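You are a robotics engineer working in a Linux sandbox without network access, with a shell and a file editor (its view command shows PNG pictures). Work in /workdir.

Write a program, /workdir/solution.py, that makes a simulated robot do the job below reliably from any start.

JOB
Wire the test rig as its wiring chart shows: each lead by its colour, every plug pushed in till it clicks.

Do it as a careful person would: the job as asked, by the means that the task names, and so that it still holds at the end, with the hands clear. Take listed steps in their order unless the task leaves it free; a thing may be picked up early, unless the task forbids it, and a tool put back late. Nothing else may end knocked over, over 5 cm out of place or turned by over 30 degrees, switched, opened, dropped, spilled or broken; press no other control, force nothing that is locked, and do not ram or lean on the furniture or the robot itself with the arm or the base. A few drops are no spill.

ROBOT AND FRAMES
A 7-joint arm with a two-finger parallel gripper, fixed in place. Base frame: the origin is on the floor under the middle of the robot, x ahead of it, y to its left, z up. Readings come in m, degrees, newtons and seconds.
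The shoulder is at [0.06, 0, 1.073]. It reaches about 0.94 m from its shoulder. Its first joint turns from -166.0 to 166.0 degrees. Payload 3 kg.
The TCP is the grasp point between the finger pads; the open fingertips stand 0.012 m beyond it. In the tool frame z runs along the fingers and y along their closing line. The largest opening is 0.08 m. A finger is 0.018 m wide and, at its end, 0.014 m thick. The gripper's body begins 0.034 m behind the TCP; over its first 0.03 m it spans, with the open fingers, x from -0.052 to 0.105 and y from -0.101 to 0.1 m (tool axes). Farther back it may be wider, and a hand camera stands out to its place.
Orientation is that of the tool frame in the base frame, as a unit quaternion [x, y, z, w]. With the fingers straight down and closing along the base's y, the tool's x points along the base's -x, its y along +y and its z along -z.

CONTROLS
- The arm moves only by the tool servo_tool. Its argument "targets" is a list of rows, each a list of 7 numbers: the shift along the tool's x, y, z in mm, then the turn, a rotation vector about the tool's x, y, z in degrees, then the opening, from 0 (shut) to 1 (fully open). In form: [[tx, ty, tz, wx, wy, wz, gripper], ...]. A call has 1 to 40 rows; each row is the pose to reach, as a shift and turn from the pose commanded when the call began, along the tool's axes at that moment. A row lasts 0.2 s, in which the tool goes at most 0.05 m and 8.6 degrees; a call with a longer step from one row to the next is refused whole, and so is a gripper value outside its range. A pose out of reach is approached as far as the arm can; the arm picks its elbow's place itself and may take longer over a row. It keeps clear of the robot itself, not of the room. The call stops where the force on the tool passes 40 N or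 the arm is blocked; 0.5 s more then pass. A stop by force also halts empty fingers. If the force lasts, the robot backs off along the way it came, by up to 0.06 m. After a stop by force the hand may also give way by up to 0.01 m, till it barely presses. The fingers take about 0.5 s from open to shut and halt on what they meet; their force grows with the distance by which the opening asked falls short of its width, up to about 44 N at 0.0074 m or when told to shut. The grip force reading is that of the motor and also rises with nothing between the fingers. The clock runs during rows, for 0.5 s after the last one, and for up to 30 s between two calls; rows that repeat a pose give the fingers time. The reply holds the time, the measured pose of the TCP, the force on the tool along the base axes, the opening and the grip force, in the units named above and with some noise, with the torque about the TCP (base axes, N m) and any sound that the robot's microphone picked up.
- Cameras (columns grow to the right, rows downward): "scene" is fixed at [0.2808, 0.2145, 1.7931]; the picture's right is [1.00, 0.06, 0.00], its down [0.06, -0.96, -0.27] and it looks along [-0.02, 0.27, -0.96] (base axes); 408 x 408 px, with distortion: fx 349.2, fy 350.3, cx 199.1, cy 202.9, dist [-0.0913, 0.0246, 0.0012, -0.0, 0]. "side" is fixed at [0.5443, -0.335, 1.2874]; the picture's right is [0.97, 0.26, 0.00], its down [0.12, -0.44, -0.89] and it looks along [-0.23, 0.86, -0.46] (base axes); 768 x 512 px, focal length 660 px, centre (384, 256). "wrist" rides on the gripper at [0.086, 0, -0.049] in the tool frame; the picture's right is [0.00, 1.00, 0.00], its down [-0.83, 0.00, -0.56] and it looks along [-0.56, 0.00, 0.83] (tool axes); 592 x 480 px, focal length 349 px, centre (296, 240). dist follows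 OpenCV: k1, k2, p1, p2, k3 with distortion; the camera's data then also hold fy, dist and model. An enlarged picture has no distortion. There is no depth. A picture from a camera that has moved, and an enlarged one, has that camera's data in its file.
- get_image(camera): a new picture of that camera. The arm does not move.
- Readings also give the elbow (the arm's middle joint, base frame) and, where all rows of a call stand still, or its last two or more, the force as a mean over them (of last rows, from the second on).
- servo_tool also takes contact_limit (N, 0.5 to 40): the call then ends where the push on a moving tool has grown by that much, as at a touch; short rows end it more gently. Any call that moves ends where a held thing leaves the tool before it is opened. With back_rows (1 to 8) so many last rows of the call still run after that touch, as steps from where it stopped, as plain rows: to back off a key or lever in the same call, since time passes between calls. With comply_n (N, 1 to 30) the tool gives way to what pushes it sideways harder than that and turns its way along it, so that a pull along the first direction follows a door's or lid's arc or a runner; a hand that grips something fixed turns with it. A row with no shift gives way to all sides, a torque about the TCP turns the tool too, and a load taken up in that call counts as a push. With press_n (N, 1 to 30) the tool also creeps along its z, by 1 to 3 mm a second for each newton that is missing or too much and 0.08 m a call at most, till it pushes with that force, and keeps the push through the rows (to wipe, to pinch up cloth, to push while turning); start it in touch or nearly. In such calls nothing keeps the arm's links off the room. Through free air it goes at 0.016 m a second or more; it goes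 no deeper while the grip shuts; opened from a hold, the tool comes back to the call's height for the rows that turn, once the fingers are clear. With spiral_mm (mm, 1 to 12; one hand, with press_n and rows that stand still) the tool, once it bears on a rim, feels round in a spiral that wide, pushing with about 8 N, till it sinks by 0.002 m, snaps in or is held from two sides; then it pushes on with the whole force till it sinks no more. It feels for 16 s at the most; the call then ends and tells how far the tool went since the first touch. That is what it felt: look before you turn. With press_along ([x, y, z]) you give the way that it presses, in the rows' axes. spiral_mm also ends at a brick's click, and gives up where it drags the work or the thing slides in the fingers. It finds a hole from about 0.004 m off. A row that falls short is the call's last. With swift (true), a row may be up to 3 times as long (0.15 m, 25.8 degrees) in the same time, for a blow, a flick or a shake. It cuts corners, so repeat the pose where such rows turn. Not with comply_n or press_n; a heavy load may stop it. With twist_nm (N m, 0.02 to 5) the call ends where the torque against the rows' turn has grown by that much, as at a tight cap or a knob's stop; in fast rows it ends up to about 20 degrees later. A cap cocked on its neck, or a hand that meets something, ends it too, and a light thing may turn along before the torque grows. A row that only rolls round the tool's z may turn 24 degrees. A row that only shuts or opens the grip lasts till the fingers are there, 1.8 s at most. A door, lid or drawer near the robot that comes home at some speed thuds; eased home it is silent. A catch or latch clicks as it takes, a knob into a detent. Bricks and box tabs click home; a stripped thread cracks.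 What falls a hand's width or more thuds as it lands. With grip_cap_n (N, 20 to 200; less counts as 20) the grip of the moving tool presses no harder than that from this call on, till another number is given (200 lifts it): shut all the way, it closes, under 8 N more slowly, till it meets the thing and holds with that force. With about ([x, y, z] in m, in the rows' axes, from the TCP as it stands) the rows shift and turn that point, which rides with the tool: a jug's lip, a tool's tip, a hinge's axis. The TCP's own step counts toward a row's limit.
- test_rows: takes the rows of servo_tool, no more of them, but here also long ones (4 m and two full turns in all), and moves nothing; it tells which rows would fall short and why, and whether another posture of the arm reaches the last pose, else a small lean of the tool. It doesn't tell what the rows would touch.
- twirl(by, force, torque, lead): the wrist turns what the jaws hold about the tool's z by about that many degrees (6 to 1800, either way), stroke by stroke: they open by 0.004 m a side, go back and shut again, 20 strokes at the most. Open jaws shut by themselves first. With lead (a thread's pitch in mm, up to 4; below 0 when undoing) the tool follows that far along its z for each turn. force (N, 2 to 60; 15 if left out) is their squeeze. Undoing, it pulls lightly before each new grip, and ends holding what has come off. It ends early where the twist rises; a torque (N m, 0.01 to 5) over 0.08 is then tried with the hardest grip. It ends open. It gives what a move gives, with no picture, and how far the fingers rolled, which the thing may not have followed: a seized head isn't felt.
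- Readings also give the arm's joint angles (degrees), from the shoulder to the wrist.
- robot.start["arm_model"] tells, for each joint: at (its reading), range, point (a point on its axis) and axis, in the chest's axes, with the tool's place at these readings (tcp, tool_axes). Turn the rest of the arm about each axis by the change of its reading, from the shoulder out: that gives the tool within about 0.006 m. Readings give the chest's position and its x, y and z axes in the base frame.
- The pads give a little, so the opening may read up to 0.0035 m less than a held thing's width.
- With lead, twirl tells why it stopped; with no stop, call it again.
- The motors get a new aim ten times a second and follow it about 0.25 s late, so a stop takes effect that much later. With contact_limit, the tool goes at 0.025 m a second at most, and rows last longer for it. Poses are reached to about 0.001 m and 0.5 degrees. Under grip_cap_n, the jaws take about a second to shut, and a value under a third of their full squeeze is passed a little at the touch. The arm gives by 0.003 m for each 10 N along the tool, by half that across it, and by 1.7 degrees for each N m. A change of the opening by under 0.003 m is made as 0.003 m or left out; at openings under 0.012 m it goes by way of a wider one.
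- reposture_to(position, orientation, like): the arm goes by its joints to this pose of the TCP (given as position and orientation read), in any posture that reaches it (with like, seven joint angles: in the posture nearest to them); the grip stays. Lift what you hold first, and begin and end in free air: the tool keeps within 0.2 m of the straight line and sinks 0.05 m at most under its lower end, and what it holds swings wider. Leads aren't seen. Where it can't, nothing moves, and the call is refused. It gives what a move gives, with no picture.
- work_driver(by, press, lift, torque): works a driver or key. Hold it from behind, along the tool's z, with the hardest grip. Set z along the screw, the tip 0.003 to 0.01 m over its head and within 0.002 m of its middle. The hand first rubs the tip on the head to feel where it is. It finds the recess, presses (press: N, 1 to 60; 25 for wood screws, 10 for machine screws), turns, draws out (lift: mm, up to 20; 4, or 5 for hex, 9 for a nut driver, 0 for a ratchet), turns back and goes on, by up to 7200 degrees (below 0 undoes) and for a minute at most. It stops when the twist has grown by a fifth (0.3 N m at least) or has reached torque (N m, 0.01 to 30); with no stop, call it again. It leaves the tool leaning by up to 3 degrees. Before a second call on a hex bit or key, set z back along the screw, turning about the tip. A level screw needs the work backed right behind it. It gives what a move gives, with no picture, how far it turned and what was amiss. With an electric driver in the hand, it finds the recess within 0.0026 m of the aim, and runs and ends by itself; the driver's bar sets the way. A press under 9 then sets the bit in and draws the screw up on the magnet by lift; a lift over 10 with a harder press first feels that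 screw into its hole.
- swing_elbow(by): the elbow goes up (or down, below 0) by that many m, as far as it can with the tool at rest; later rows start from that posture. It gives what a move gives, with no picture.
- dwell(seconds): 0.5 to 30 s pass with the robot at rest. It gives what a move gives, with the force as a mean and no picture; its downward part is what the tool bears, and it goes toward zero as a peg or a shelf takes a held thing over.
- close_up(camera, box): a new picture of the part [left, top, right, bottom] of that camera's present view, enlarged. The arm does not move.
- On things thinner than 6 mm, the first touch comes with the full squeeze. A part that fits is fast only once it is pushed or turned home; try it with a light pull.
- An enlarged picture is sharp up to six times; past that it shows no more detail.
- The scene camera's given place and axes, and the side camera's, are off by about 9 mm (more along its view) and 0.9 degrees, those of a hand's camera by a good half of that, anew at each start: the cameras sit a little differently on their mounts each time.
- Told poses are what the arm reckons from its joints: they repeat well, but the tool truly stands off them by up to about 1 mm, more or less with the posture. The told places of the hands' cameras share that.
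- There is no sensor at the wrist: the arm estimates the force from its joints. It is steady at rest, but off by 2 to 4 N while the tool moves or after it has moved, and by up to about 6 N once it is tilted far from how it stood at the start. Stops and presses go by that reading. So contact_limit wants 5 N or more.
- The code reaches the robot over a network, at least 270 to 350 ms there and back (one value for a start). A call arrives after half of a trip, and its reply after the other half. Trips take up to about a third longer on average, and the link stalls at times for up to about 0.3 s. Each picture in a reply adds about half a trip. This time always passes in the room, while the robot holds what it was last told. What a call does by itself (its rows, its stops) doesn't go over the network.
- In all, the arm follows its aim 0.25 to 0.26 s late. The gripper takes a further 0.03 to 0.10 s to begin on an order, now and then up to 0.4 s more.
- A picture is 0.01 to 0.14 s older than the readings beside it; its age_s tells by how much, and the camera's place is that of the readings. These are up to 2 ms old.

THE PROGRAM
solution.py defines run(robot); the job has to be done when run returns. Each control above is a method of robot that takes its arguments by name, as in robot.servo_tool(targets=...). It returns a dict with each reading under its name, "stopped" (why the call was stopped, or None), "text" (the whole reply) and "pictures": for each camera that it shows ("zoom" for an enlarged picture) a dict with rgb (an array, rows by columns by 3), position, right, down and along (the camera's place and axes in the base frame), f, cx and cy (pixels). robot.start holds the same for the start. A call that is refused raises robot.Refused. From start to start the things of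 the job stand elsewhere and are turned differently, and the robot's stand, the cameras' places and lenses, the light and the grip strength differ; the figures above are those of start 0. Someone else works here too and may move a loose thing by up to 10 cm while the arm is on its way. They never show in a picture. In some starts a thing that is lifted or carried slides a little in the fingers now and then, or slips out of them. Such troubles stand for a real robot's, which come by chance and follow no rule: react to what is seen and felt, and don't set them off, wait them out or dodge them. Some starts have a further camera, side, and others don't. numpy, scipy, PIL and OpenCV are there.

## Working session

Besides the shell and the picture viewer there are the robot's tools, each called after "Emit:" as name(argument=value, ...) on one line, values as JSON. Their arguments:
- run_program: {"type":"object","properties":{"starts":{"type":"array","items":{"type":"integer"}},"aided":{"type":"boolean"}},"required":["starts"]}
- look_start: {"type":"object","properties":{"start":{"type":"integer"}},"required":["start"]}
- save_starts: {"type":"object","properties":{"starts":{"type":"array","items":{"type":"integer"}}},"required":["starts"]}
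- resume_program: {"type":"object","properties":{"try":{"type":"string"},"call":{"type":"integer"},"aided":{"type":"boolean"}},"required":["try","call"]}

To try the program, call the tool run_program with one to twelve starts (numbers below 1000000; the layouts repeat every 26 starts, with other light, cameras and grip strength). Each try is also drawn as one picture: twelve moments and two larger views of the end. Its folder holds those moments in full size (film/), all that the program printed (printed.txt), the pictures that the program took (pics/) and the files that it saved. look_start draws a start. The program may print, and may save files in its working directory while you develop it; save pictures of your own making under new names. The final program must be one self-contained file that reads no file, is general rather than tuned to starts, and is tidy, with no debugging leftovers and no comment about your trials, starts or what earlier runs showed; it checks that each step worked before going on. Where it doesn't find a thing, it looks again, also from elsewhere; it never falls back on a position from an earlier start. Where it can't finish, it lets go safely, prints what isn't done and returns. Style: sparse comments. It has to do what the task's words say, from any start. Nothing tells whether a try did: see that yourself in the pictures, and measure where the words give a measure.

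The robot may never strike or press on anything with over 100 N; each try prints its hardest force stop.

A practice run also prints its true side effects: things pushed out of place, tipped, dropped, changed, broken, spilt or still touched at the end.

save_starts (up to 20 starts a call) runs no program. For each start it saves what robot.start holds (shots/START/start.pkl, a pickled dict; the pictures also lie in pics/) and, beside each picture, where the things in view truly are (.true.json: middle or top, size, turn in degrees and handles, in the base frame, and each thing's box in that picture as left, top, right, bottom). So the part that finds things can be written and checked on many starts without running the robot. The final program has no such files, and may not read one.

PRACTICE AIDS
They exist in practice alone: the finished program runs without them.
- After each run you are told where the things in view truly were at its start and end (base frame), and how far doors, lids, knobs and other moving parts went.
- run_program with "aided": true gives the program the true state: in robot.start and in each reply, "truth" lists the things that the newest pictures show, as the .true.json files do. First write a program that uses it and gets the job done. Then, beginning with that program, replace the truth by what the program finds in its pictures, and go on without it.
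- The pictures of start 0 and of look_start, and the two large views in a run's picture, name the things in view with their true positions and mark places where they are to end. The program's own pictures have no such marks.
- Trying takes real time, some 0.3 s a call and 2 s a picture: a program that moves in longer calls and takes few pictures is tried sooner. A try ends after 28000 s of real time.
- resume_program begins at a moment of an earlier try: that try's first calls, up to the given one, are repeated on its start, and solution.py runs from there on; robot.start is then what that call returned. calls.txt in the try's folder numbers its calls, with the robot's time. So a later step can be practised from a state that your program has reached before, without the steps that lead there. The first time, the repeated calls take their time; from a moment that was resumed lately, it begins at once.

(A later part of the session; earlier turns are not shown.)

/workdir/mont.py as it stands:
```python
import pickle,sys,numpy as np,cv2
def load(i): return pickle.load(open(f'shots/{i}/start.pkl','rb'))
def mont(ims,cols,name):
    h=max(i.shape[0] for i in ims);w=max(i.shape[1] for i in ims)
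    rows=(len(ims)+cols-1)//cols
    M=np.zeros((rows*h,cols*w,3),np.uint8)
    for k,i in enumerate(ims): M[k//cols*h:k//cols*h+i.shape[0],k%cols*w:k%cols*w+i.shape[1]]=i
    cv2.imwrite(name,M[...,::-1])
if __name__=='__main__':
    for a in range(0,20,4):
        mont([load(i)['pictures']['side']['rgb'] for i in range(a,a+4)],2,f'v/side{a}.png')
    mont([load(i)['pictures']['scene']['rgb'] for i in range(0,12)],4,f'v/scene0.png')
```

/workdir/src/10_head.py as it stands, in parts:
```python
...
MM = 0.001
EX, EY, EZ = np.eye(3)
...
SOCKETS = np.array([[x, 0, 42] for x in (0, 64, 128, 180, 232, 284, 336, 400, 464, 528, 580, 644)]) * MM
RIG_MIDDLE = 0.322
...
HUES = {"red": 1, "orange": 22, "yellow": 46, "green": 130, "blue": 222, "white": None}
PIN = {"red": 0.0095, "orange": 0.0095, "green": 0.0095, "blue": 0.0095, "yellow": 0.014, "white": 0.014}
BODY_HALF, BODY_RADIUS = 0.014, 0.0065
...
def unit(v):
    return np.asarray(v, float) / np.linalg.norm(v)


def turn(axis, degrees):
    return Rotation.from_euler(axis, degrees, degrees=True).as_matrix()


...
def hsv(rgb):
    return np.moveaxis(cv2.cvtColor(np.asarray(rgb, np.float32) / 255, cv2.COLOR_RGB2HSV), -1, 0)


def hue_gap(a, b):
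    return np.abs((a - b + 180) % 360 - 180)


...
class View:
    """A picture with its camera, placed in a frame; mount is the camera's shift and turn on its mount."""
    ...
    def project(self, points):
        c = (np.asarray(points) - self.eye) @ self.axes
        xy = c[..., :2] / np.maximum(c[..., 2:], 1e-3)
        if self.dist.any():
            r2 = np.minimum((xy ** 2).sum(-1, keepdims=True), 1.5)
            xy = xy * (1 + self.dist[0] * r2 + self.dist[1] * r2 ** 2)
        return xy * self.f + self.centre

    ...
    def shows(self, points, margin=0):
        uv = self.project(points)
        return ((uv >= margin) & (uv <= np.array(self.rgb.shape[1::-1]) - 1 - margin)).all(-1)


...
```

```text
truly, at the start (base frame, m): blue lead middle [0.48, 0.624, 0.743]; blue plug middle [0.577, 0.652, 0.746], turned -89.0 degrees; blue plug middle [0.578, 0.6, 0.746], turned -89.0 degrees; yellow lead middle [0.478, 0.482, 0.743]; yellow plug middle [0.581, 0.483, 0.746], turned -104.0 degrees; yellow plug middle [0.568, 0.433, 0.746], turned -104.0 degrees; white lead middle [0.492, 0.387, 0.743]; white plug middle [0.592, 0.364, 0.746], turned -118.0 degrees; white plug middle [0.568, 0.318, 0.746], turned -118.0 degrees; green lead middle [0.463, 0.195, 0.743]; green plug middle [0.55, 0.245, 0.746], turned -75.0 degrees; green plug middle [0.563, 0.195, 0.746], turned -75.0 degrees; orange lead middle [0.486, 0.046, 0.743]; orange plug middle [0.577, 0.09, 0.746], turned -79.0 degrees; orange plug middle [0.587, 0.038, 0.746], turned -79.0 degrees; red lead middle [0.492, -0.066, 0.743]
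truly, at the end (base frame, m): blue lead middle [0.48, 0.624, 0.743]; blue plug middle [0.577, 0.652, 0.746], turned -89.0 degrees; blue plug middle [0.578, 0.6, 0.746], turned -89.0 degrees; yellow lead middle [0.478, 0.482, 0.743]; yellow plug middle [0.581, 0.483, 0.746], turned -104.0 degrees; yellow plug middle [0.568, 0.433, 0.746], turned -104.0 degrees; white lead middle [0.492, 0.387, 0.743]; white plug middle [0.592, 0.364, 0.746], turned -118.0 degrees; white plug middle [0.568, 0.318, 0.746], turned -118.0 degrees; green lead middle [0.463, 0.195, 0.743]; green plug middle [0.55, 0.245, 0.746], turned -75.0 degrees; green plug middle [0.563, 0.195, 0.746], turned -75.0 degrees; orange lead middle [0.486, 0.046, 0.743]; orange plug middle [0.577, 0.09, 0.746], turned -79.0 degrees; orange plug middle [0.587, 0.038, 0.746], turned -79.0 degrees; red lead middle [0.492, -0.066, 0.743]
Frame(origin=array([0.63497273, 0.5931719 , 0.73471522]), yaw=np.float64(-89.94378379696963))
Frame(origin=array([0.63621487, 0.60334718, 0.73529641]), yaw=np.float64(-89.88867033961343)) [59.7, -21.5, -20.0, 131.4, -9.5, 66.9, 44.1]
[55.7, -2.6, -24.9, 123.6, -18.6, 41.4, 42.6]
[0, 1, 2, 3, 4] [50.9, 33.0, -8.9, 103.6, 5.5, 29.1, 4.3]
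[0, 1, 2, 3, 4, 5] [70.5, 41.9, -28.8, 95.7, 4.0, 38.3, 62.0]
[4, 5, 6] [42.4, 34.4, -18.3, 95.8, 16.8, 61.0, 16.8]
[5, 6, 7, 8] [34.0, 13.5, -11.4, 135.5, 19.4, 17.2, -29.8]
[7, 8, 9, 10] [64.0, 16.4, -47.9, 137.3, 0.4, 22.5, 53.0]
[8, 9, 10, 11] [10.5, 11.1, -6.2, 143.4, 31.4, 9.0, -40.9]
Frame(origin=array([0.64547246, 0.60250264, 0.74074768]), yaw=np.float64(-90.11701655773697)) [ 0.0016  0.0037  0.0058  0.0023 -0.002   0.0049] 0.23408268731237072
time: 29.2
position: [0.5433, -0.1977, 0.7522]
orientation: [0.0, 1.0, 0.0, 0.001]
ft_force: [0.7, -1.4, 0.5]
torque: [0.21, 0.07, -0.02]
grip_width: 0.0
grip_force: 28.4
joint angles: [-2.9, 33.4, -15.9, 129.1, 25.9, 20.3, -40.7]
elbow: [0.2992, -0.0348, 1.2929]
joints allow a turn about the tool's z of: [180.0, -230.0]
chest position: [-0.0, 0.0001, 1.0731]
chest axes: [[1.0, 0.0, 0.0], [0.0, 1.0, 0.0], [0.0, 0.0, 1.0]]
stopped in row 9: the force on the tool changed by as much as was asked; the commanded pose now lies on the row's line, as far along as the tool got
[ 0.79950719 -0.09933981  0.11965232]
Frame(origin=array([0.6454285 , 0.60250702, 0.74020062]), yaw=np.float64(-90.11578758967767)) [ 0.0016  0.0033  0.0062  0.0023 -0.002   0.005 ] 0.2466853716718458
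[23.8, -7.6, -14.6, 134.8, 0.0, 64.2, 9.8]
[45.2, 26.0, 0.5, 90.5, 8.9, 72.1, 42.5]
REFUSED reposture_to it found no way there; nothing moved
blue plug False [43.9, 70.9, 0.8, 27.9, 6.7, 89.2, 42.9]
yellow plug True [36.5, 48.0, -3.7, 77.5, 11.9, 61.7, 41.8]
white plug True [30.9, 35.0, -7.1, 101.0, 15.6, 51.3, 42.4]
green plug True [25.2, 32.9, -5.4, 103.8, 4.7, 53.3, 2.0]
orange plug True [13.8, 31.3, -9.4, 106.8, 5.1, 52.2, -9.3]

start 24: the program ran to its end; ended at 53 s after 34 calls; force stops 0; side effects: none; picture: runs/006_start24/film.png
truly, at the start (base frame, m): blue lead middle [-0.004, 0.529, 0.741]; blue plug middle [0.051, 0.614, 0.746], turned -47.0 degrees; blue plug middle [0.086, 0.575, 0.746], turned -47.0 degrees; yellow lead middle [0.126, 0.492, 0.743]; yellow plug middle [0.19, 0.573, 0.746], turned -53.0 degrees; yellow plug middle [0.221, 0.531, 0.746], turned -53.0 degrees; white lead middle [0.185, 0.417, 0.743]; white plug middle [0.255, 0.493, 0.746], turned -57.0 degrees; white plug middle [0.283, 0.449, 0.746], turned -57.0 degrees; green lead middle [0.343, 0.333, 0.743]; green plug middle [0.359, 0.433, 0.746], turned -25.0 degrees; green plug middle [0.407, 0.411, 0.746], turned -25.0 degrees; orange lead middle [0.37, 0.275, 0.744]; orange plug middle [0.427, 0.358, 0.747], turned -51.0 degrees; orange plug middle [0.462, 0.319, 0.746], turned -50.0 degrees; red lead middle [0.474, 0.22, 0.743]
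truly, at the end (base frame, m): blue lead middle [-0.004, 0.529, 0.741]; blue plug middle [0.051, 0.614, 0.746], turned -47.0 degrees; blue plug middle [0.086, 0.575, 0.746], turned -47.0 degrees; yellow lead middle [0.126, 0.492, 0.743]; yellow plug middle [0.19, 0.573, 0.746], turned -53.0 degrees; yellow plug middle [0.221, 0.531, 0.746], turned -53.0 degrees; white lead middle [0.185, 0.417, 0.743]; white plug middle [0.255, 0.493, 0.746], turned -57.0 degrees; white plug middle [0.283, 0.449, 0.746], turned -57.0 degrees; green lead middle [0.343, 0.333, 0.743]; green plug middle [0.359, 0.433, 0.746], turned -25.0 degrees; green plug middle [0.407, 0.411, 0.746], turned -25.0 degrees; orange lead middle [0.37, 0.275, 0.744]; orange plug middle [0.427, 0.358, 0.747], turned -51.0 degrees; orange plug middle [0.462, 0.319, 0.746], turned -50.0 degrees; red lead middle [0.474, 0.22, 0.743]
Frame(origin=array([0.17770825, 0.73836742, 0.74166992]), yaw=np.float64(-44.154228217923226))
Frame(origin=array([0.16726764, 0.74807245, 0.72935741]), yaw=np.float64(-44.846681763142314)) [61.3, -28.0, 0.1, 137.6, -0.9, 67.5, 15.6]
[57.1, -7.6, 2.1, 131.5, -8.8, 35.2, 20.2]
[0, 1, 2, 3, 4] [65.7, 24.3, 9.4, 119.6, -6.1, 21.5, -1.1]
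[1, 2, 3, 4, 5] [92.7, 28.4, -15.2, 115.4, -15.0, 26.1, 63.0]
[4, 5, 6] [62.0, 29.6, -3.8, 102.7, 5.5, 57.6, 9.9]
[5, 6, 7, 8] [43.4, 13.3, 7.4, 135.9, 18.3, 18.5, -46.7]
[7, 8, 9, 10] [71.8, 14.8, -28.3, 136.2, -4.6, 18.5, 39.5]
[8, 9, 10, 11] [20.3, 17.5, 10.9, 133.8, 23.7, 14.1, -52.2]
Frame(origin=array([0.17050051, 0.74164315, 0.74179328]), yaw=np.float64(-44.98101005051126)) [-0.0062  0.0021 -0.0068  0.0041  0.0006  0.0038] 0.18612027329701197
time: 30.3
position: [0.6657, 0.105, 0.7525]
orientation: [-0.382, 0.924, -0.002, -0.001]
ft_force: [-0.3, -2.0, 0.1]
torque: [0.13, -0.06, -0.17]
grip_width: 0.0
grip_force: 22.1
joint angles: [16.9, 41.4, -6.7, 110.0, 8.7, 29.1, -40.7]
elbow: [0.3217, 0.069, 1.256]
joints allow a turn about the tool's z of: [190.0, -210.0]
chest position: [-0.0001, -0.0, 1.0731]
chest axes: [[1.0, 0.0, 0.0], [0.0, 1.0, 0.0], [0.0, 0.0, 1.0]]
stopped in row 10: the force on the tool changed by as much as was asked; the commanded pose now lies on the row's line, as far along as the tool got
[ 0.79973463 -0.10056368  0.12070672]
Frame(origin=array([0.17040611, 0.74159236, 0.74050129]), yaw=np.float64(-44.973599359678296)) [-0.0061  0.0012 -0.0059  0.0043  0.0005  0.004 ] 0.27110527312324234
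[34.9, -4.7, 0.3, 131.8, -2.3, 64.4, -8.6]
[56.3, 11.2, 24.1, 113.1, 2.3, 66.5, 34.2]
blue plug True [65.4, 35.6, 17.7, 101.8, -5.1, 52.2, 40.8]
yellow plug True [54.5, 33.3, 14.5, 104.8, -3.2, 51.4, 32.2]
white plug True [46.7, 26.3, 12.4, 116.2, -1.6, 47.1, 26.2]
green plug True [40.4, 32.7, 13.0, 105.0, -11.4, 53.1, -5.3]
orange plug True [31.8, 29.2, 7.4, 110.3, -4.8, 50.9, 2.1]

start 36: the program ran to its end; ended at 46 s after 35 calls; force stops 0; side effects: none; picture: runs/006_start36/film.png
truly, at the start (base frame, m): blue lead middle [0.575, 0.483, 0.743]; blue plug middle [0.672, 0.512, 0.746], turned -88.0 degrees; blue plug middle [0.674, 0.46, 0.746], turned -88.0 degrees; yellow lead middle [0.544, 0.399, 0.743]; yellow plug middle [0.652, 0.411, 0.746], turned -93.0 degrees; yellow plug middle [0.634, 0.373, 0.746], turned -90.0 degrees; white lead middle [0.584, 0.304, 0.743]; white plug middle [0.688, 0.309, 0.746], turned -100.0 degrees; white plug middle [0.675, 0.259, 0.746], turned -102.0 degrees; green lead middle [0.535, 0.136, 0.743]; green plug middle [0.628, 0.175, 0.746], turned -82.0 degrees; green plug middle [0.635, 0.123, 0.746], turned -82.0 degrees; orange lead middle [0.566, -0.014, 0.744]; orange plug middle [0.665, 0.034, 0.746], turned -73.0 degrees; orange plug middle [0.657, -0.023, 0.747], turned -76.0 degrees; red lead middle [0.58, -0.094, 0.744]
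truly, at the end (base frame, m): blue lead middle [0.575, 0.483, 0.743]; blue plug middle [0.672, 0.512, 0.746], turned -88.0 degrees; blue plug middle [0.674, 0.46, 0.746], turned -88.0 degrees; yellow lead middle [0.544, 0.399, 0.743]; yellow plug middle [0.652, 0.411, 0.746], turned -93.0 degrees; yellow plug middle [0.634, 0.373, 0.746], turned -90.0 degrees; white lead middle [0.584, 0.304, 0.743]; white plug middle [0.688, 0.309, 0.746], turned -100.0 degrees; white plug middle [0.675, 0.259, 0.746], turned -102.0 degrees; green lead middle [0.535, 0.136, 0.743]; green plug middle [0.628, 0.175, 0.746], turned -82.0 degrees; green plug middle [0.635, 0.123, 0.746], turned -82.0 degrees; orange lead middle [0.566, -0.014, 0.744]; orange plug middle [0.665, 0.034, 0.746], turned -73.0 degrees; orange plug middle [0.657, -0.023, 0.747], turned -76.0 degrees; red lead middle [0.58, -0.094, 0.744]
Frame(origin=array([0.7467167 , 0.51373908, 0.72272277]), yaw=np.float64(-90.75385403810257))
Frame(origin=array([0.75245471, 0.51069951, 0.73966691]), yaw=np.float64(-90.21745771788157)) [19.1, -10.2, 3.7, 123.6, -0.6, 63.9, 23.6]
[16.1, 8.2, 1.7, 110.5, -10.3, 40.9, 24.7]
[2, 3, 4] [20.8, 38.7, 11.6, 93.2, -10.8, 34.2, 2.2]
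[0, 1, 2, 3, 4, 5] [41.2, 42.5, -8.9, 88.0, -12.4, 39.0, 59.7]
[4, 5, 6] [14.6, 47.1, 2.5, 71.0, 1.4, 71.4, 16.1]
[6, 7, 8] [-2.7, 24.3, 12.3, 117.3, 4.2, 25.2, -30.6]
[7, 8, 9, 10] [21.6, 24.4, -18.2, 117.7, -4.7, 27.7, 45.2]
[8, 9, 10, 11] [-18.6, 25.1, 10.8, 120.2, 8.9, 18.8, -32.3]
Frame(origin=array([0.74534295, 0.50356338, 0.74174154]), yaw=np.float64(-89.9876872096182)) [-0.0027 -0.0033 -0.0001  0.0126 -0.0062 -0.0026] 0.15742834941466557
time: 27.3
position: [0.6465, -0.2969, 0.7533]
orientation: [0.001, 1.0, 0.001, 0.0]
ft_force: [1.1, 0.6, 1.1]
torque: [-0.2, 0.01, 0.08]
grip_width: 0.0
grip_force: 27.1
joint angles: [-24.9, 46.3, -2.1, 99.5, 2.8, 34.3, -28.5]
elbow: [0.318, -0.1229, 1.232]
joints allow a turn about the tool's z of: [170.0, -210.0]
chest position: [0.0, 0.0, 1.0729]
chest axes: [[1.0, 0.0, 0.0], [0.0, 1.0, 0.0], [0.0, 0.0, 1.0]]
stopped in row 9: the force on the tool changed by as much as was asked; the commanded pose now lies on the row's line, as far along as the tool got
[ 0.79964162 -0.1013148   0.12005846]
Frame(origin=array([0.74528456, 0.50355017, 0.74130051]), yaw=np.float64(-89.98503810378259)) [-0.0027 -0.0037  0.0002  0.0122 -0.0062 -0.0025] 0.17118827221057098
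[-6.0, 7.9, 3.6, 115.9, -1.3, 68.0, -1.7]
[20.1, 29.2, 17.4, 86.8, -1.6, 75.0, 36.8]
REFUSED reposture_to it found no way there; nothing moved
blue plug False [29.1, 70.5, 13.2, 29.6, -6.8, 89.5, 33.6]
yellow plug True [21.3, 59.5, 13.0, 57.3, -6.3, 72.8, 31.3]
white plug True [11.7, 53.8, 10.1, 67.3, -3.0, 67.9, 31.6]
green plug True [2.3, 40.9, 11.1, 90.4, -7.4, 59.2, 7.4]
orange plug True [-6.6, 42.0, 8.4, 87.9, -9.2, 60.7, -8.7]
```

```bash
cd /workdir; cat >> mont.py <<'E'
def pics(run):
    L=pickle.load(open(f'{run}/log.pkl','rb'))
    return [list(r['pictures'].values())[0] for n,k,r in L if n in('get_image','close_up')]
E
python3 -c "
from mont import *
import glob
R=sorted(glob.glob('runs/006_*'));P=[pics(r) for r in R];print(R)
f=lambda p:cv2.resize(p['rgb'][::-1,::-1],(444,360),interpolation=cv2.INTER_AREA)
mont([f(p[1]) for p in P],4,'v/a.png');mont([p[k]['rgb'][::-1,::-1] for p in P[3:7]+P[9:11] for k in (9,8)],3,'v/b.png')"
```

```text
['runs/006_start1', 'runs/006_start11', 'runs/006_start13', 'runs/006_start15', 'runs/006_start16', 'runs/006_start19', 'runs/006_start21', 'runs/006_start22', 'runs/006_start24', 'runs/006_start36', 'runs/006_start4', 'runs/006_start5']
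```

View /workdir/v/a.png

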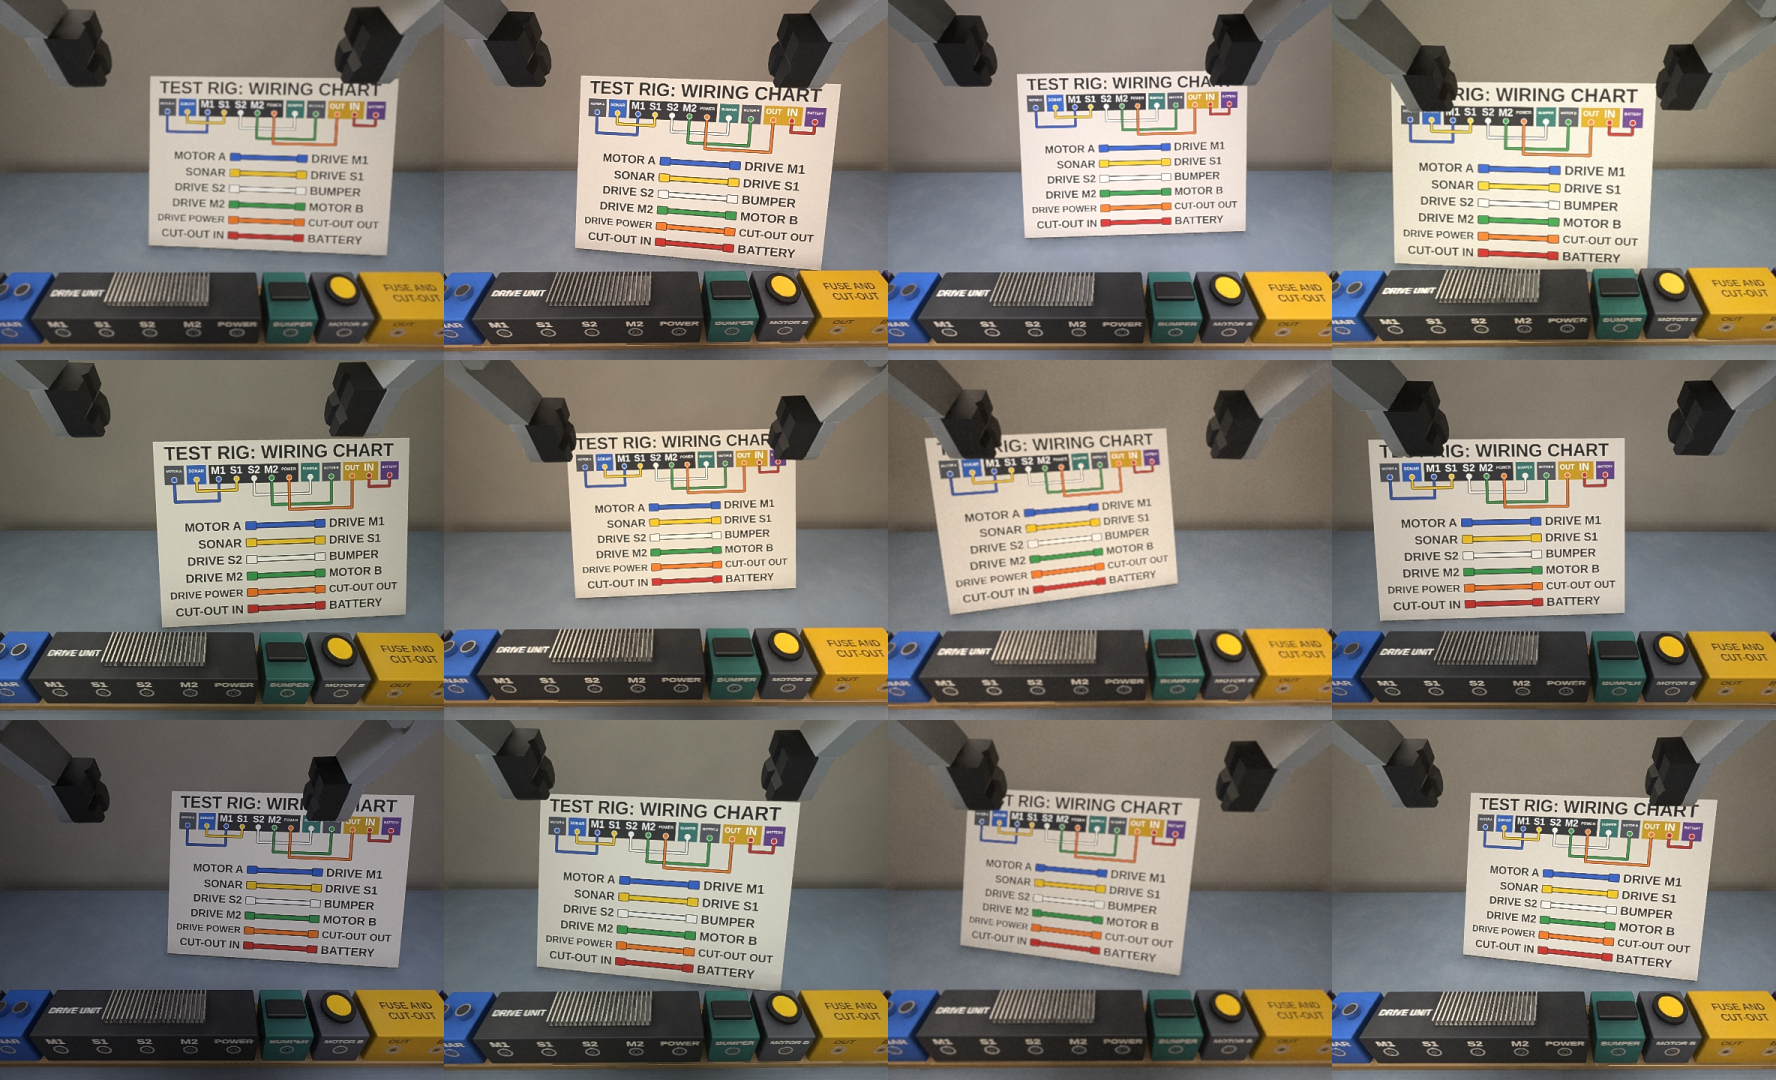

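View /workdir/v/b.png

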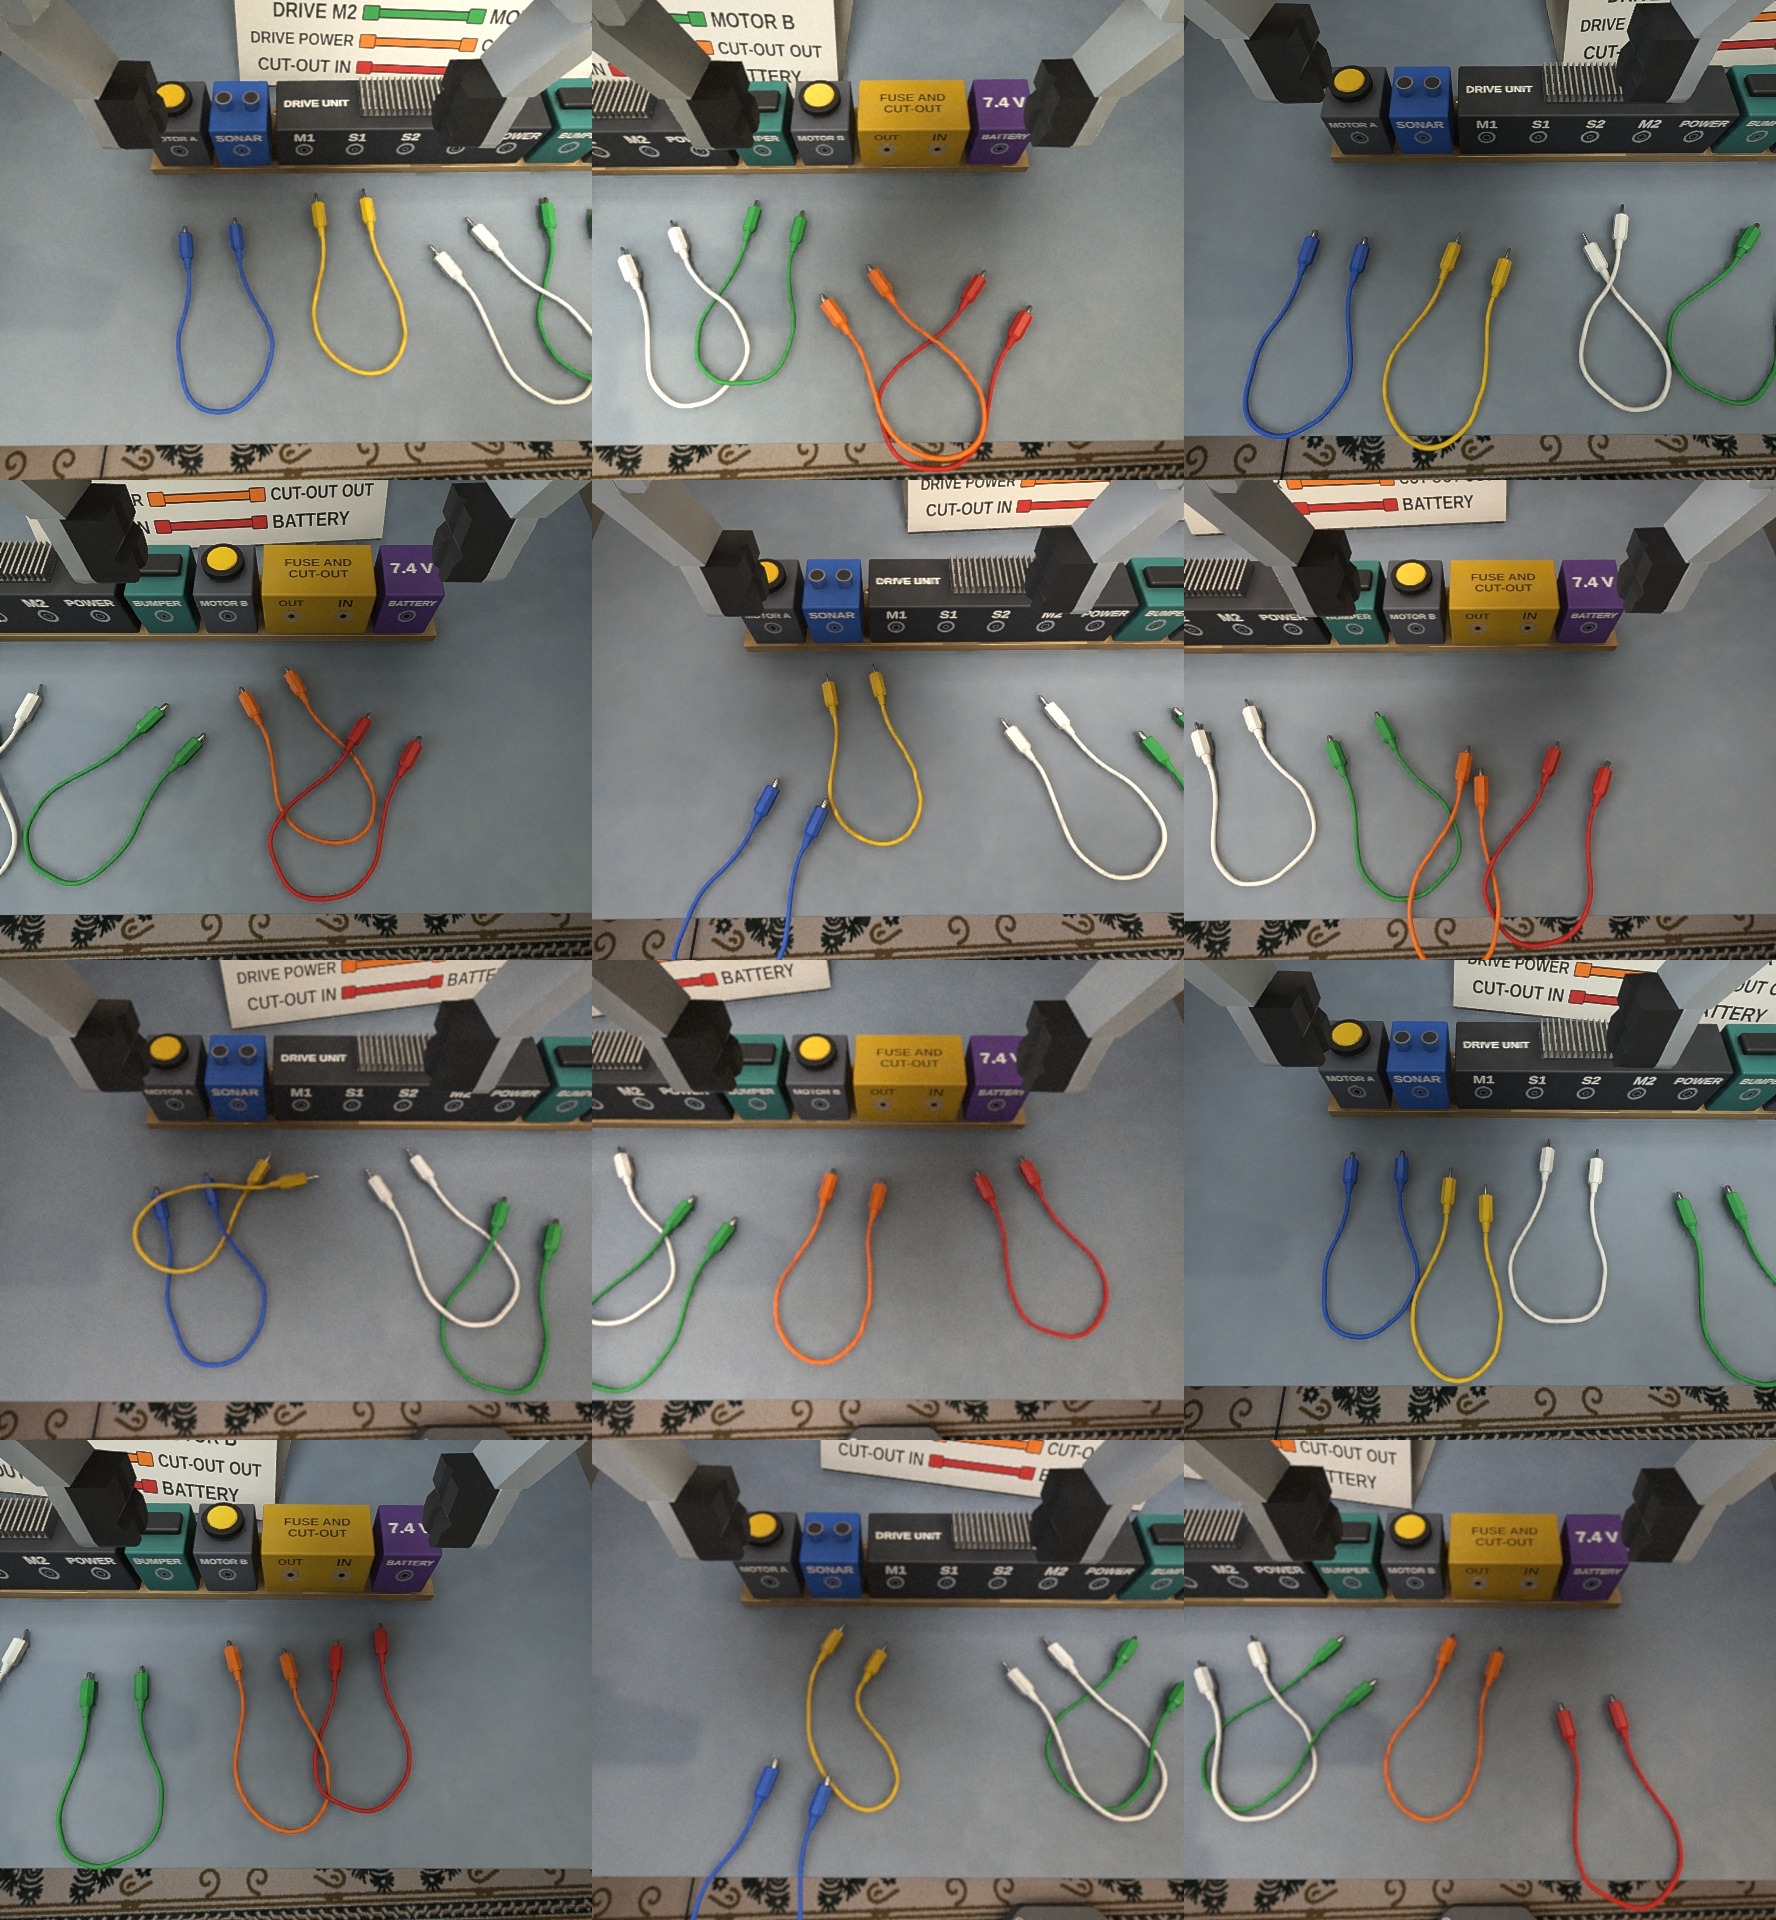

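```bash
cd /workdir; cat > src/25_chart.py <<'E'
def chart_corners(view):
    """Pixels of the sheet's corners, clockwise from its upper left; None if there is no whole sheet."""
    light = cv2.GaussianBlur(view.rgb.min(2), (0, 0), 1)
    mask = (light > (np.percentile(light, 95) + np.median(light)) / 2).astype(np.uint8)
    outlines, _ = cv2.findContours(mask, cv2.RETR_EXTERNAL, cv2.CHAIN_APPROX_SIMPLE)
    if not outlines:
        return None
    outline = max(outlines, key=cv2.contourArea)
    corners = cv2.convexHull(outline)[:, 0].astype(float)

    def cross(a, b):
        return a[:, 0] * b[:, 1] - a[:, 1] * b[:, 0]

    while len(corners) > 4:  # drop the side that adds the least area when its neighbours are drawn on
        sides = np.roll(corners, -1, 0) - corners
        before, after = np.roll(sides, 1, 0), np.roll(sides, -1, 0)
        beyond = cross(sides, after) / (cross(before, after) + 1e-9)
        k = np.where(beyond >= 0, np.abs(beyond * cross(before, sides)), np.inf).argmin()
        corners[k] += beyond[k] * before[k]
        corners = np.delete(corners, (k + 1) % len(corners), 0)
    area = cv2.contourArea(corners.astype(np.float32))
    if len(corners) < 4 or area < 0.05 * light.size or cv2.contourArea(outline) < 0.8 * area:
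        return None
    rays = view.rays(corners)
    rays /= rays[:, 1:2]
    low, high = np.split(np.argsort(rays[:, 2]), 2)
    return corners[[*high[np.argsort(rays[high, 0])], *low[np.argsort(-rays[low, 0])]]]


def flat_chart(view, corners):
    flat = np.float32([[0, 0], [600, 0], [600, 450], [0, 450]])
    return cv2.warpPerspective(view.rgb, cv2.getPerspectiveTransform(np.float32(corners), flat), (600, 450))


E
cat > src/30_plugs.py <<'E'
# ---------------------------------------------------------------- plugs on the table

@dataclass
class Plug:
    colour: str
    place: np.ndarray  # middle of the body
    yaw: float
    pitch: float = 0.0
    score: float = 0.0

    @property
    def axes(self):
        """x to the side, y toward the pin, z up."""
        return turn("z", self.yaw) @ turn("x", self.pitch)

    def outward(self, points):
        return self.place + np.asarray(points) @ self.axes.T


def turned_shape(sections, sides):
    """Corners of a solid about y from (y, half width) sections in mm, with flats up and sideways."""
    a = (np.arange(sides) + 0.5) * 2 * np.pi / sides
    return np.array([np.c_[r * np.cos(a), np.full(sides, y * np.cos(np.pi / sides)), r * np.sin(a)]
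                     for y, r in sections]) * MM / np.cos(np.pi / sides)


BODY = turned_shape([(14, 5.8), (13, 6.6), (-11.2, 6.6), (-14, 4.7)], 16).reshape(-1, 3)
BOOT = turned_shape([(-14, 3.8), (-24, 2.6)], 16).reshape(-1, 3)
PIN_SHAPE = turned_shape([(14, 2.5), (28, 2.5)], 8).reshape(-1, 3)


def ramp(x, low, high):
    return np.clip((x - low) / (high - low), 0, 1)


def paint(view, solids, grow=0):
    """Mask of the picture covered by convex solids."""
    mask = np.zeros(view.rgb.shape[:2], np.uint8)
    for points in solids:
        if ((points - view.eye) @ view.axes[:, 2]).min() > 0.01:
            cv2.fillConvexPoly(mask, cv2.convexHull(view.project(points).round().astype(np.int32)), 1)
    return cv2.dilate(mask, cv2.getStructuringElement(cv2.MORPH_ELLIPSE, (2 * grow + 1,) * 2)) > 0


def table_places(view):
    rows, columns = np.indices(view.rgb.shape[:2])
    rays = np.dstack([(np.dstack([columns, rows]) - view.centre) / view.f, np.ones(rows.shape)]) @ view.axes.T
    return view.eye + rays * (view.eye[2] / np.maximum(-rays[..., 2:], 0.05))


def colour_maps(view, seated=()):
    """For each lead, how surely each pixel over the table in front of the rig belongs to it."""
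    smooth = cv2.GaussianBlur(view.rgb, (0, 0), 0.7)
    h, s, v = hsv(smooth)
    x, y, _ = np.moveaxis(table_places(view), -1, 0)
    on_table = (np.abs(x - RIG_MIDDLE) < 0.6) & (y > -0.34) & (y < -0.003)
    on_table &= ~paint(view, [np.r_[BODY, BOOT] + SOCKETS[k] - BODY_HALF * EY for k in seated], 2)
    maps = {}
    for colour, spread, low, high in (("red", 10, 0.28, 0.5), ("orange", 11, 0.28, 0.52), ("yellow", 13, 0.26, 0.5),
                                      ("green", 36, 0.22, 0.4), ("blue", 20, 0.38, 0.54)):
        gap = hue_gap(h, HUES[colour])
        if colour == "red":
            gap = np.where(h > 180, gap / 3, gap)
        maps[colour] = ramp(gap, spread + 2, spread - 2) * ramp(s, low, high) * ramp(v, 0.06, 0.12)
    window = min(int(0.025 * view.f[0] / view.eye[2]), 100) * 2 + 1
    red = np.ascontiguousarray(smooth[..., 0])
    maps["white"] = ramp((red + 8.0) / (cv2.medianBlur(red, window) + 8.0), 1.14, 1.38) * ramp(s, 0.34, 0.26)
    vivid = cv2.dilate(np.maximum(maps["yellow"], maps["orange"]), np.ones((3, 3), np.uint8))
    maps["white"] *= 1 - vivid
    return {colour: (m * on_table).astype(np.float32) for colour, m in maps.items()}


def pick(image, pixels, order=1):
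    return ndimage.map_coordinates(image, [pixels[..., 1], pixels[..., 0]], order=order, mode="nearest")


def plug_scores(view, own, others, places, yaws):
    """How well a plug's outline fits the lead's pixels at each place and yaw."""
    axis = np.c_[-np.sin(np.radians(yaws)), np.cos(np.radians(yaws)), np.zeros(len(yaws))][None]
    sight = places - view.eye
    sight = (sight / np.linalg.norm(sight, axis=1, keepdims=True))[:, None]
    side = np.cross(axis, sight)
    sine = np.linalg.norm(side, axis=-1, keepdims=True)
    side, bulge = side / sine, 5.5 * MM * np.sqrt(np.maximum(1 - sine ** 2, 0)) / sine
    lenient = np.maximum(own, 0.6 * others)

    def mean(image, along, across, front=0.0):
        a, c = (g.ravel()[:, None, None, None] * MM for g in np.meshgrid(along, across))
        return pick(image, view.project(places[:, None] + (a + front) * axis + c * side), 0).mean(0)

    body = mean(lenient, np.arange(-11, 13, 3.3), [-4.6, -2, 2, 4.6])
    tail = mean(lenient, [-16, -19, -22, -25, -28, -31], [-0.5, 0.5])
    flanks = mean(own, np.arange(-12, 13, 4), [-9, 9])
    neck = mean(own, [-20, -23, -26], [-6.2, 6.2])
    ahead = mean(own, [17, 20], [-4.5, -3.5, 0, 3.5, 4.5], bulge)
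    return body + 0.45 * (tail - 1) - 0.5 * flanks - 0.4 * neck - 0.4 * ahead


def find_plugs(view, maps, colours):
    """The plugs that lie in view, at most two of a colour."""
    plugs, yaws = [], np.arange(-180, 180, 6.0)
    per_mm = MM * view.f[0] / view.eye[2]
    for colour in colours:
        own = maps[colour]
        others = np.max([m for c, m in maps.items() if c != colour], 0)
        stride = max(int(1.3 * per_mm), 1)
        thick = cv2.GaussianBlur(own, (0, 0), 3.2 * per_mm)[::stride, ::stride]
        rows, columns = np.nonzero(thick > max(0.5, np.sort(thick, None)[-1500]))
        if not len(rows):
            continue
        rays = view.rays(np.c_[columns, rows] * stride)
        places = view.eye + rays * (BODY_RADIUS - view.eye[2]) / rays[:, 2:]
        scores = plug_scores(view, own, others, places, yaws)
        for _ in range(2):
            i, j = np.unravel_index(scores.argmax(), scores.shape)
            plug = Plug(colour, places[i], yaws[j], score=float(scores[i, j]))
            if plug.score < 0.5:
                break
            if view.shows(plug.outward(np.r_[BODY, BOOT]), 2).all():
                plugs.append(plug)
            scores[(np.abs((places - plug.place) @ plug.axes) < [0.011, 0.028, 1]).all(1)] = 0
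    return plugs


def outline_points(view, plug):
    """Points of the plug's own frame along its outline in the picture, with their outward normals there."""
    points, normals = [], []
    for solid, other in ((BODY, BOOT), (BOOT, BODY)):
        uv = view.project(plug.outward(solid)).astype(np.float32)
        cover = cv2.convexHull(view.project(plug.outward(other)).astype(np.float32))
        hull = cv2.convexHull(uv, returnPoints=False)[:, 0]
        for i, j in zip(hull, np.roll(hull, -1)):
            run = uv[j] - uv[i]
            if solid is BOOT and abs(solid[i, 1] - solid[j, 1]) < MM:
                continue
            count = int(np.linalg.norm(solid[j] - solid[i]) / 0.003) + 1
            for t in (np.arange(count) + 0.5) / count:
                if cv2.pointPolygonTest(cover, tuple(map(float, uv[i] + t * run)), True) < -1.5:
                    points.append(solid[i] + t * (solid[j] - solid[i]))
                    normals.append(unit([run[1], -run[0]]))
    return np.array(points), np.array(normals)


def refine_plug(plug, sights):
    """Fits the plug's place, yaw and pitch to its outline in (view, map) sights. Score: the share that fits."""
    def posed(q):
        return Plug(plug.colour, q[:3] * MM, q[3], q[4])

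    q, share = np.r_[plug.place / MM, plug.yaw, plug.pitch], 0.0
    for reach in (6, 4, 2.5, 2):
        edges, total = [], 0
        for view, own in sights:
            points, normals = outline_points(view, posed(q))
            per_mm = MM * view.f[0] / ((q[:3] * MM - view.eye) @ view.axes[:, 2])
            steps = np.linspace(-reach, reach, 41) * per_mm
            lines = view.project(posed(q).outward(points))[:, None] + steps[:, None] * normals[:, None]
            across = max(0.6 * per_mm, 1.2) * normals[:, None]
            fall = pick(own, lines - 1.5 * across) - pick(own, lines + 1.5 * across)
            change = np.linalg.norm([pick(c, lines - across) - pick(c, lines + across)
                                     for c in np.moveaxis(view.rgb.astype(np.float32), -1, 0)], axis=0)
            best = (ramp(fall, 0.1, 0.5) * change * (1 - 0.3 * np.linspace(-1, 1, 41) ** 2)).argmax(1)
            index = np.arange(len(best))
            sure = fall[index, best] > 0.3
            edges.append((view, points[sure], normals[sure] / per_mm, lines[index, best][sure]))
            total += len(points)

        def misses(x):
            out = [((view.project(posed(x).outward(p)) - uv) * n).sum(1) for view, p, n, uv in edges]
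            return np.concatenate(out + [[(x[2] - BODY_RADIUS / MM) * (0.3 if len(sights) > 1 else 3), x[4] * 0.1]])

        fit = least_squares(misses, q, loss="soft_l1", f_scale=0.3, max_nfev=15)
        q, share = fit.x, np.sum(np.abs(fit.fun[:-2]) < 0.7) / total
    return Plug(plug.colour, q[:3] * MM, (q[3] + 180) % 360 - 180, q[4], float(share))


E
cat > t_plug.py <<'E'
import glob,re,time
exec(''.join(open(f).read() for f in sorted(glob.glob('src/[123]*.py'))))
from mont import *
from numpy import array
charts=[];ims=[]
for run in sorted(glob.glob('runs/006_*')):
    line=[l for l in open(run+'/printed.txt') if l.startswith('Frame')][-1]
    F=eval(line[:line.index(')) [')+2]);m=np.array(line[line.index(')) [')+4:].split(']')[0].split(),float)
    L=pickle.load(open(run+'/log.pkl','rb'));T={tuple(t['centre']):t for n,k,r in L if isinstance(r,dict) for t in r.get('truth',[]) if 'plug' in t['name']}
    V=[View(p,F,m) for p in pics(run)]
    c=chart_corners(V[1]);charts.append(flat_chart(V[1],c)[:200])
    out=[]
    for k,v in enumerate(V[8:]):
        t0=time.time();M=colour_maps(v);P=find_plugs(v,M,HUES);t1=time.time()
        im=v.rgb.copy();o=[]
        for p in P:
            r=refine_plug(p,[(v,M[p.colour])])
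            pts,_=outline_points(v,r)
            for u in v.project(r.outward(pts)): cv2.circle(im,tuple(u.round().astype(int)),0,(255,0,255))
            cs=[(np.array(c)-F.origin)@F.axes for c,t in T.items() if t['name'].startswith(p.colour)]
            e=min([((r.place-c)@r.axes)[:2]/MM+[0,(PIN[p.colour]-.01)*500] for c in cs],key=np.linalg.norm) if cs else np.zeros(2)
            out.append((k,p.colour,p.score,r.score,*e))
        if k<2: ims.append(im[::-1,::-1])
    a=np.array([o[2:] for o in out if o[0]>=2])
    print(run,len([o for o in out if o[0]<2]),'min',a[:,:2].min(0).round(2),'err',a[:,2:].mean(0).round(1),a[:,2:].std(0).round(1),round(t1-t0,2),[(o[0],o[1],*np.round(o[2:],2).tolist()) for o in out if o[2]<.75 or np.hypot(*o[4:])>3.5])
mont(charts,3,'v/a.png');mont(ims[6:14]+ims[18:22],3,'v/b.png')
E
python3 t_plug.py
```

```text
runs/006_start1 15 min [1.   0.95] err [-0.5 -0.9] [0.6 0.1] 0.86 []
runs/006_start11 15 min [0.98 0.57] err [-0.2 -0.1] [0.4 0.2] 1.52 []
runs/006_start13 15 min [0.99 0.52] err [ 0.6 -0.5] [0.5 0.4] 0.92 []
runs/006_start15 15 min [0.52 0.23] err [5.1 1.6] [18.   5.7] 0.96 [(6, 'white', 0.93, 0.33, -2.56, 3.64), (6, 'white', 0.52, 0.23, 67.31, 20.84)]
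runs/006_start16 14 min [0.87 0.39] err [-2.2 13.5] [ 35.7 133.4] 0.65 [(4, 'white', 0.94, 0.48, -39.28, 233.99), (5, 'white', 0.88, 0.39, -107.95, -360.3), (5, 'white', 0.88, 0.68, 105.12, 396.2)]
runs/006_start19 15 min [0.81 0.38] err [-0.6 -0.5] [0.7 0.8] 1.54 []
runs/006_start21 15 min [0.74 0.36] err [ -4.7 -15. ] [19.9 59.7] 1.05 [(1, 'blue', 0.8, 0.84, -0.61, -5.06), (1, 'blue', 0.71, 0.69, 0.41, 0.23), (3, 'white', 0.74, 0.36, -86.63, -261.09)]
runs/006_start22 14 min [1.   0.38] err [1.4 0.1] [0.6 0.7] 0.89 []
runs/006_start24 15 min [0.96 0.65] err [-0.1 -0.1] [0.4 0.3] 1.23 []
runs/006_start36 14 min [0.92 0.35] err [0.4 0.3] [0.5 0.6] 1.19 []
runs/006_start4 15 min [0.81 0.19] err [-0.  -0.6] [0.5 0.4] 0.66 []
runs/006_start5 15 min [0.99 0.78] err [-0.1 -0.7] [0.6 0.4] 1.53 []
```

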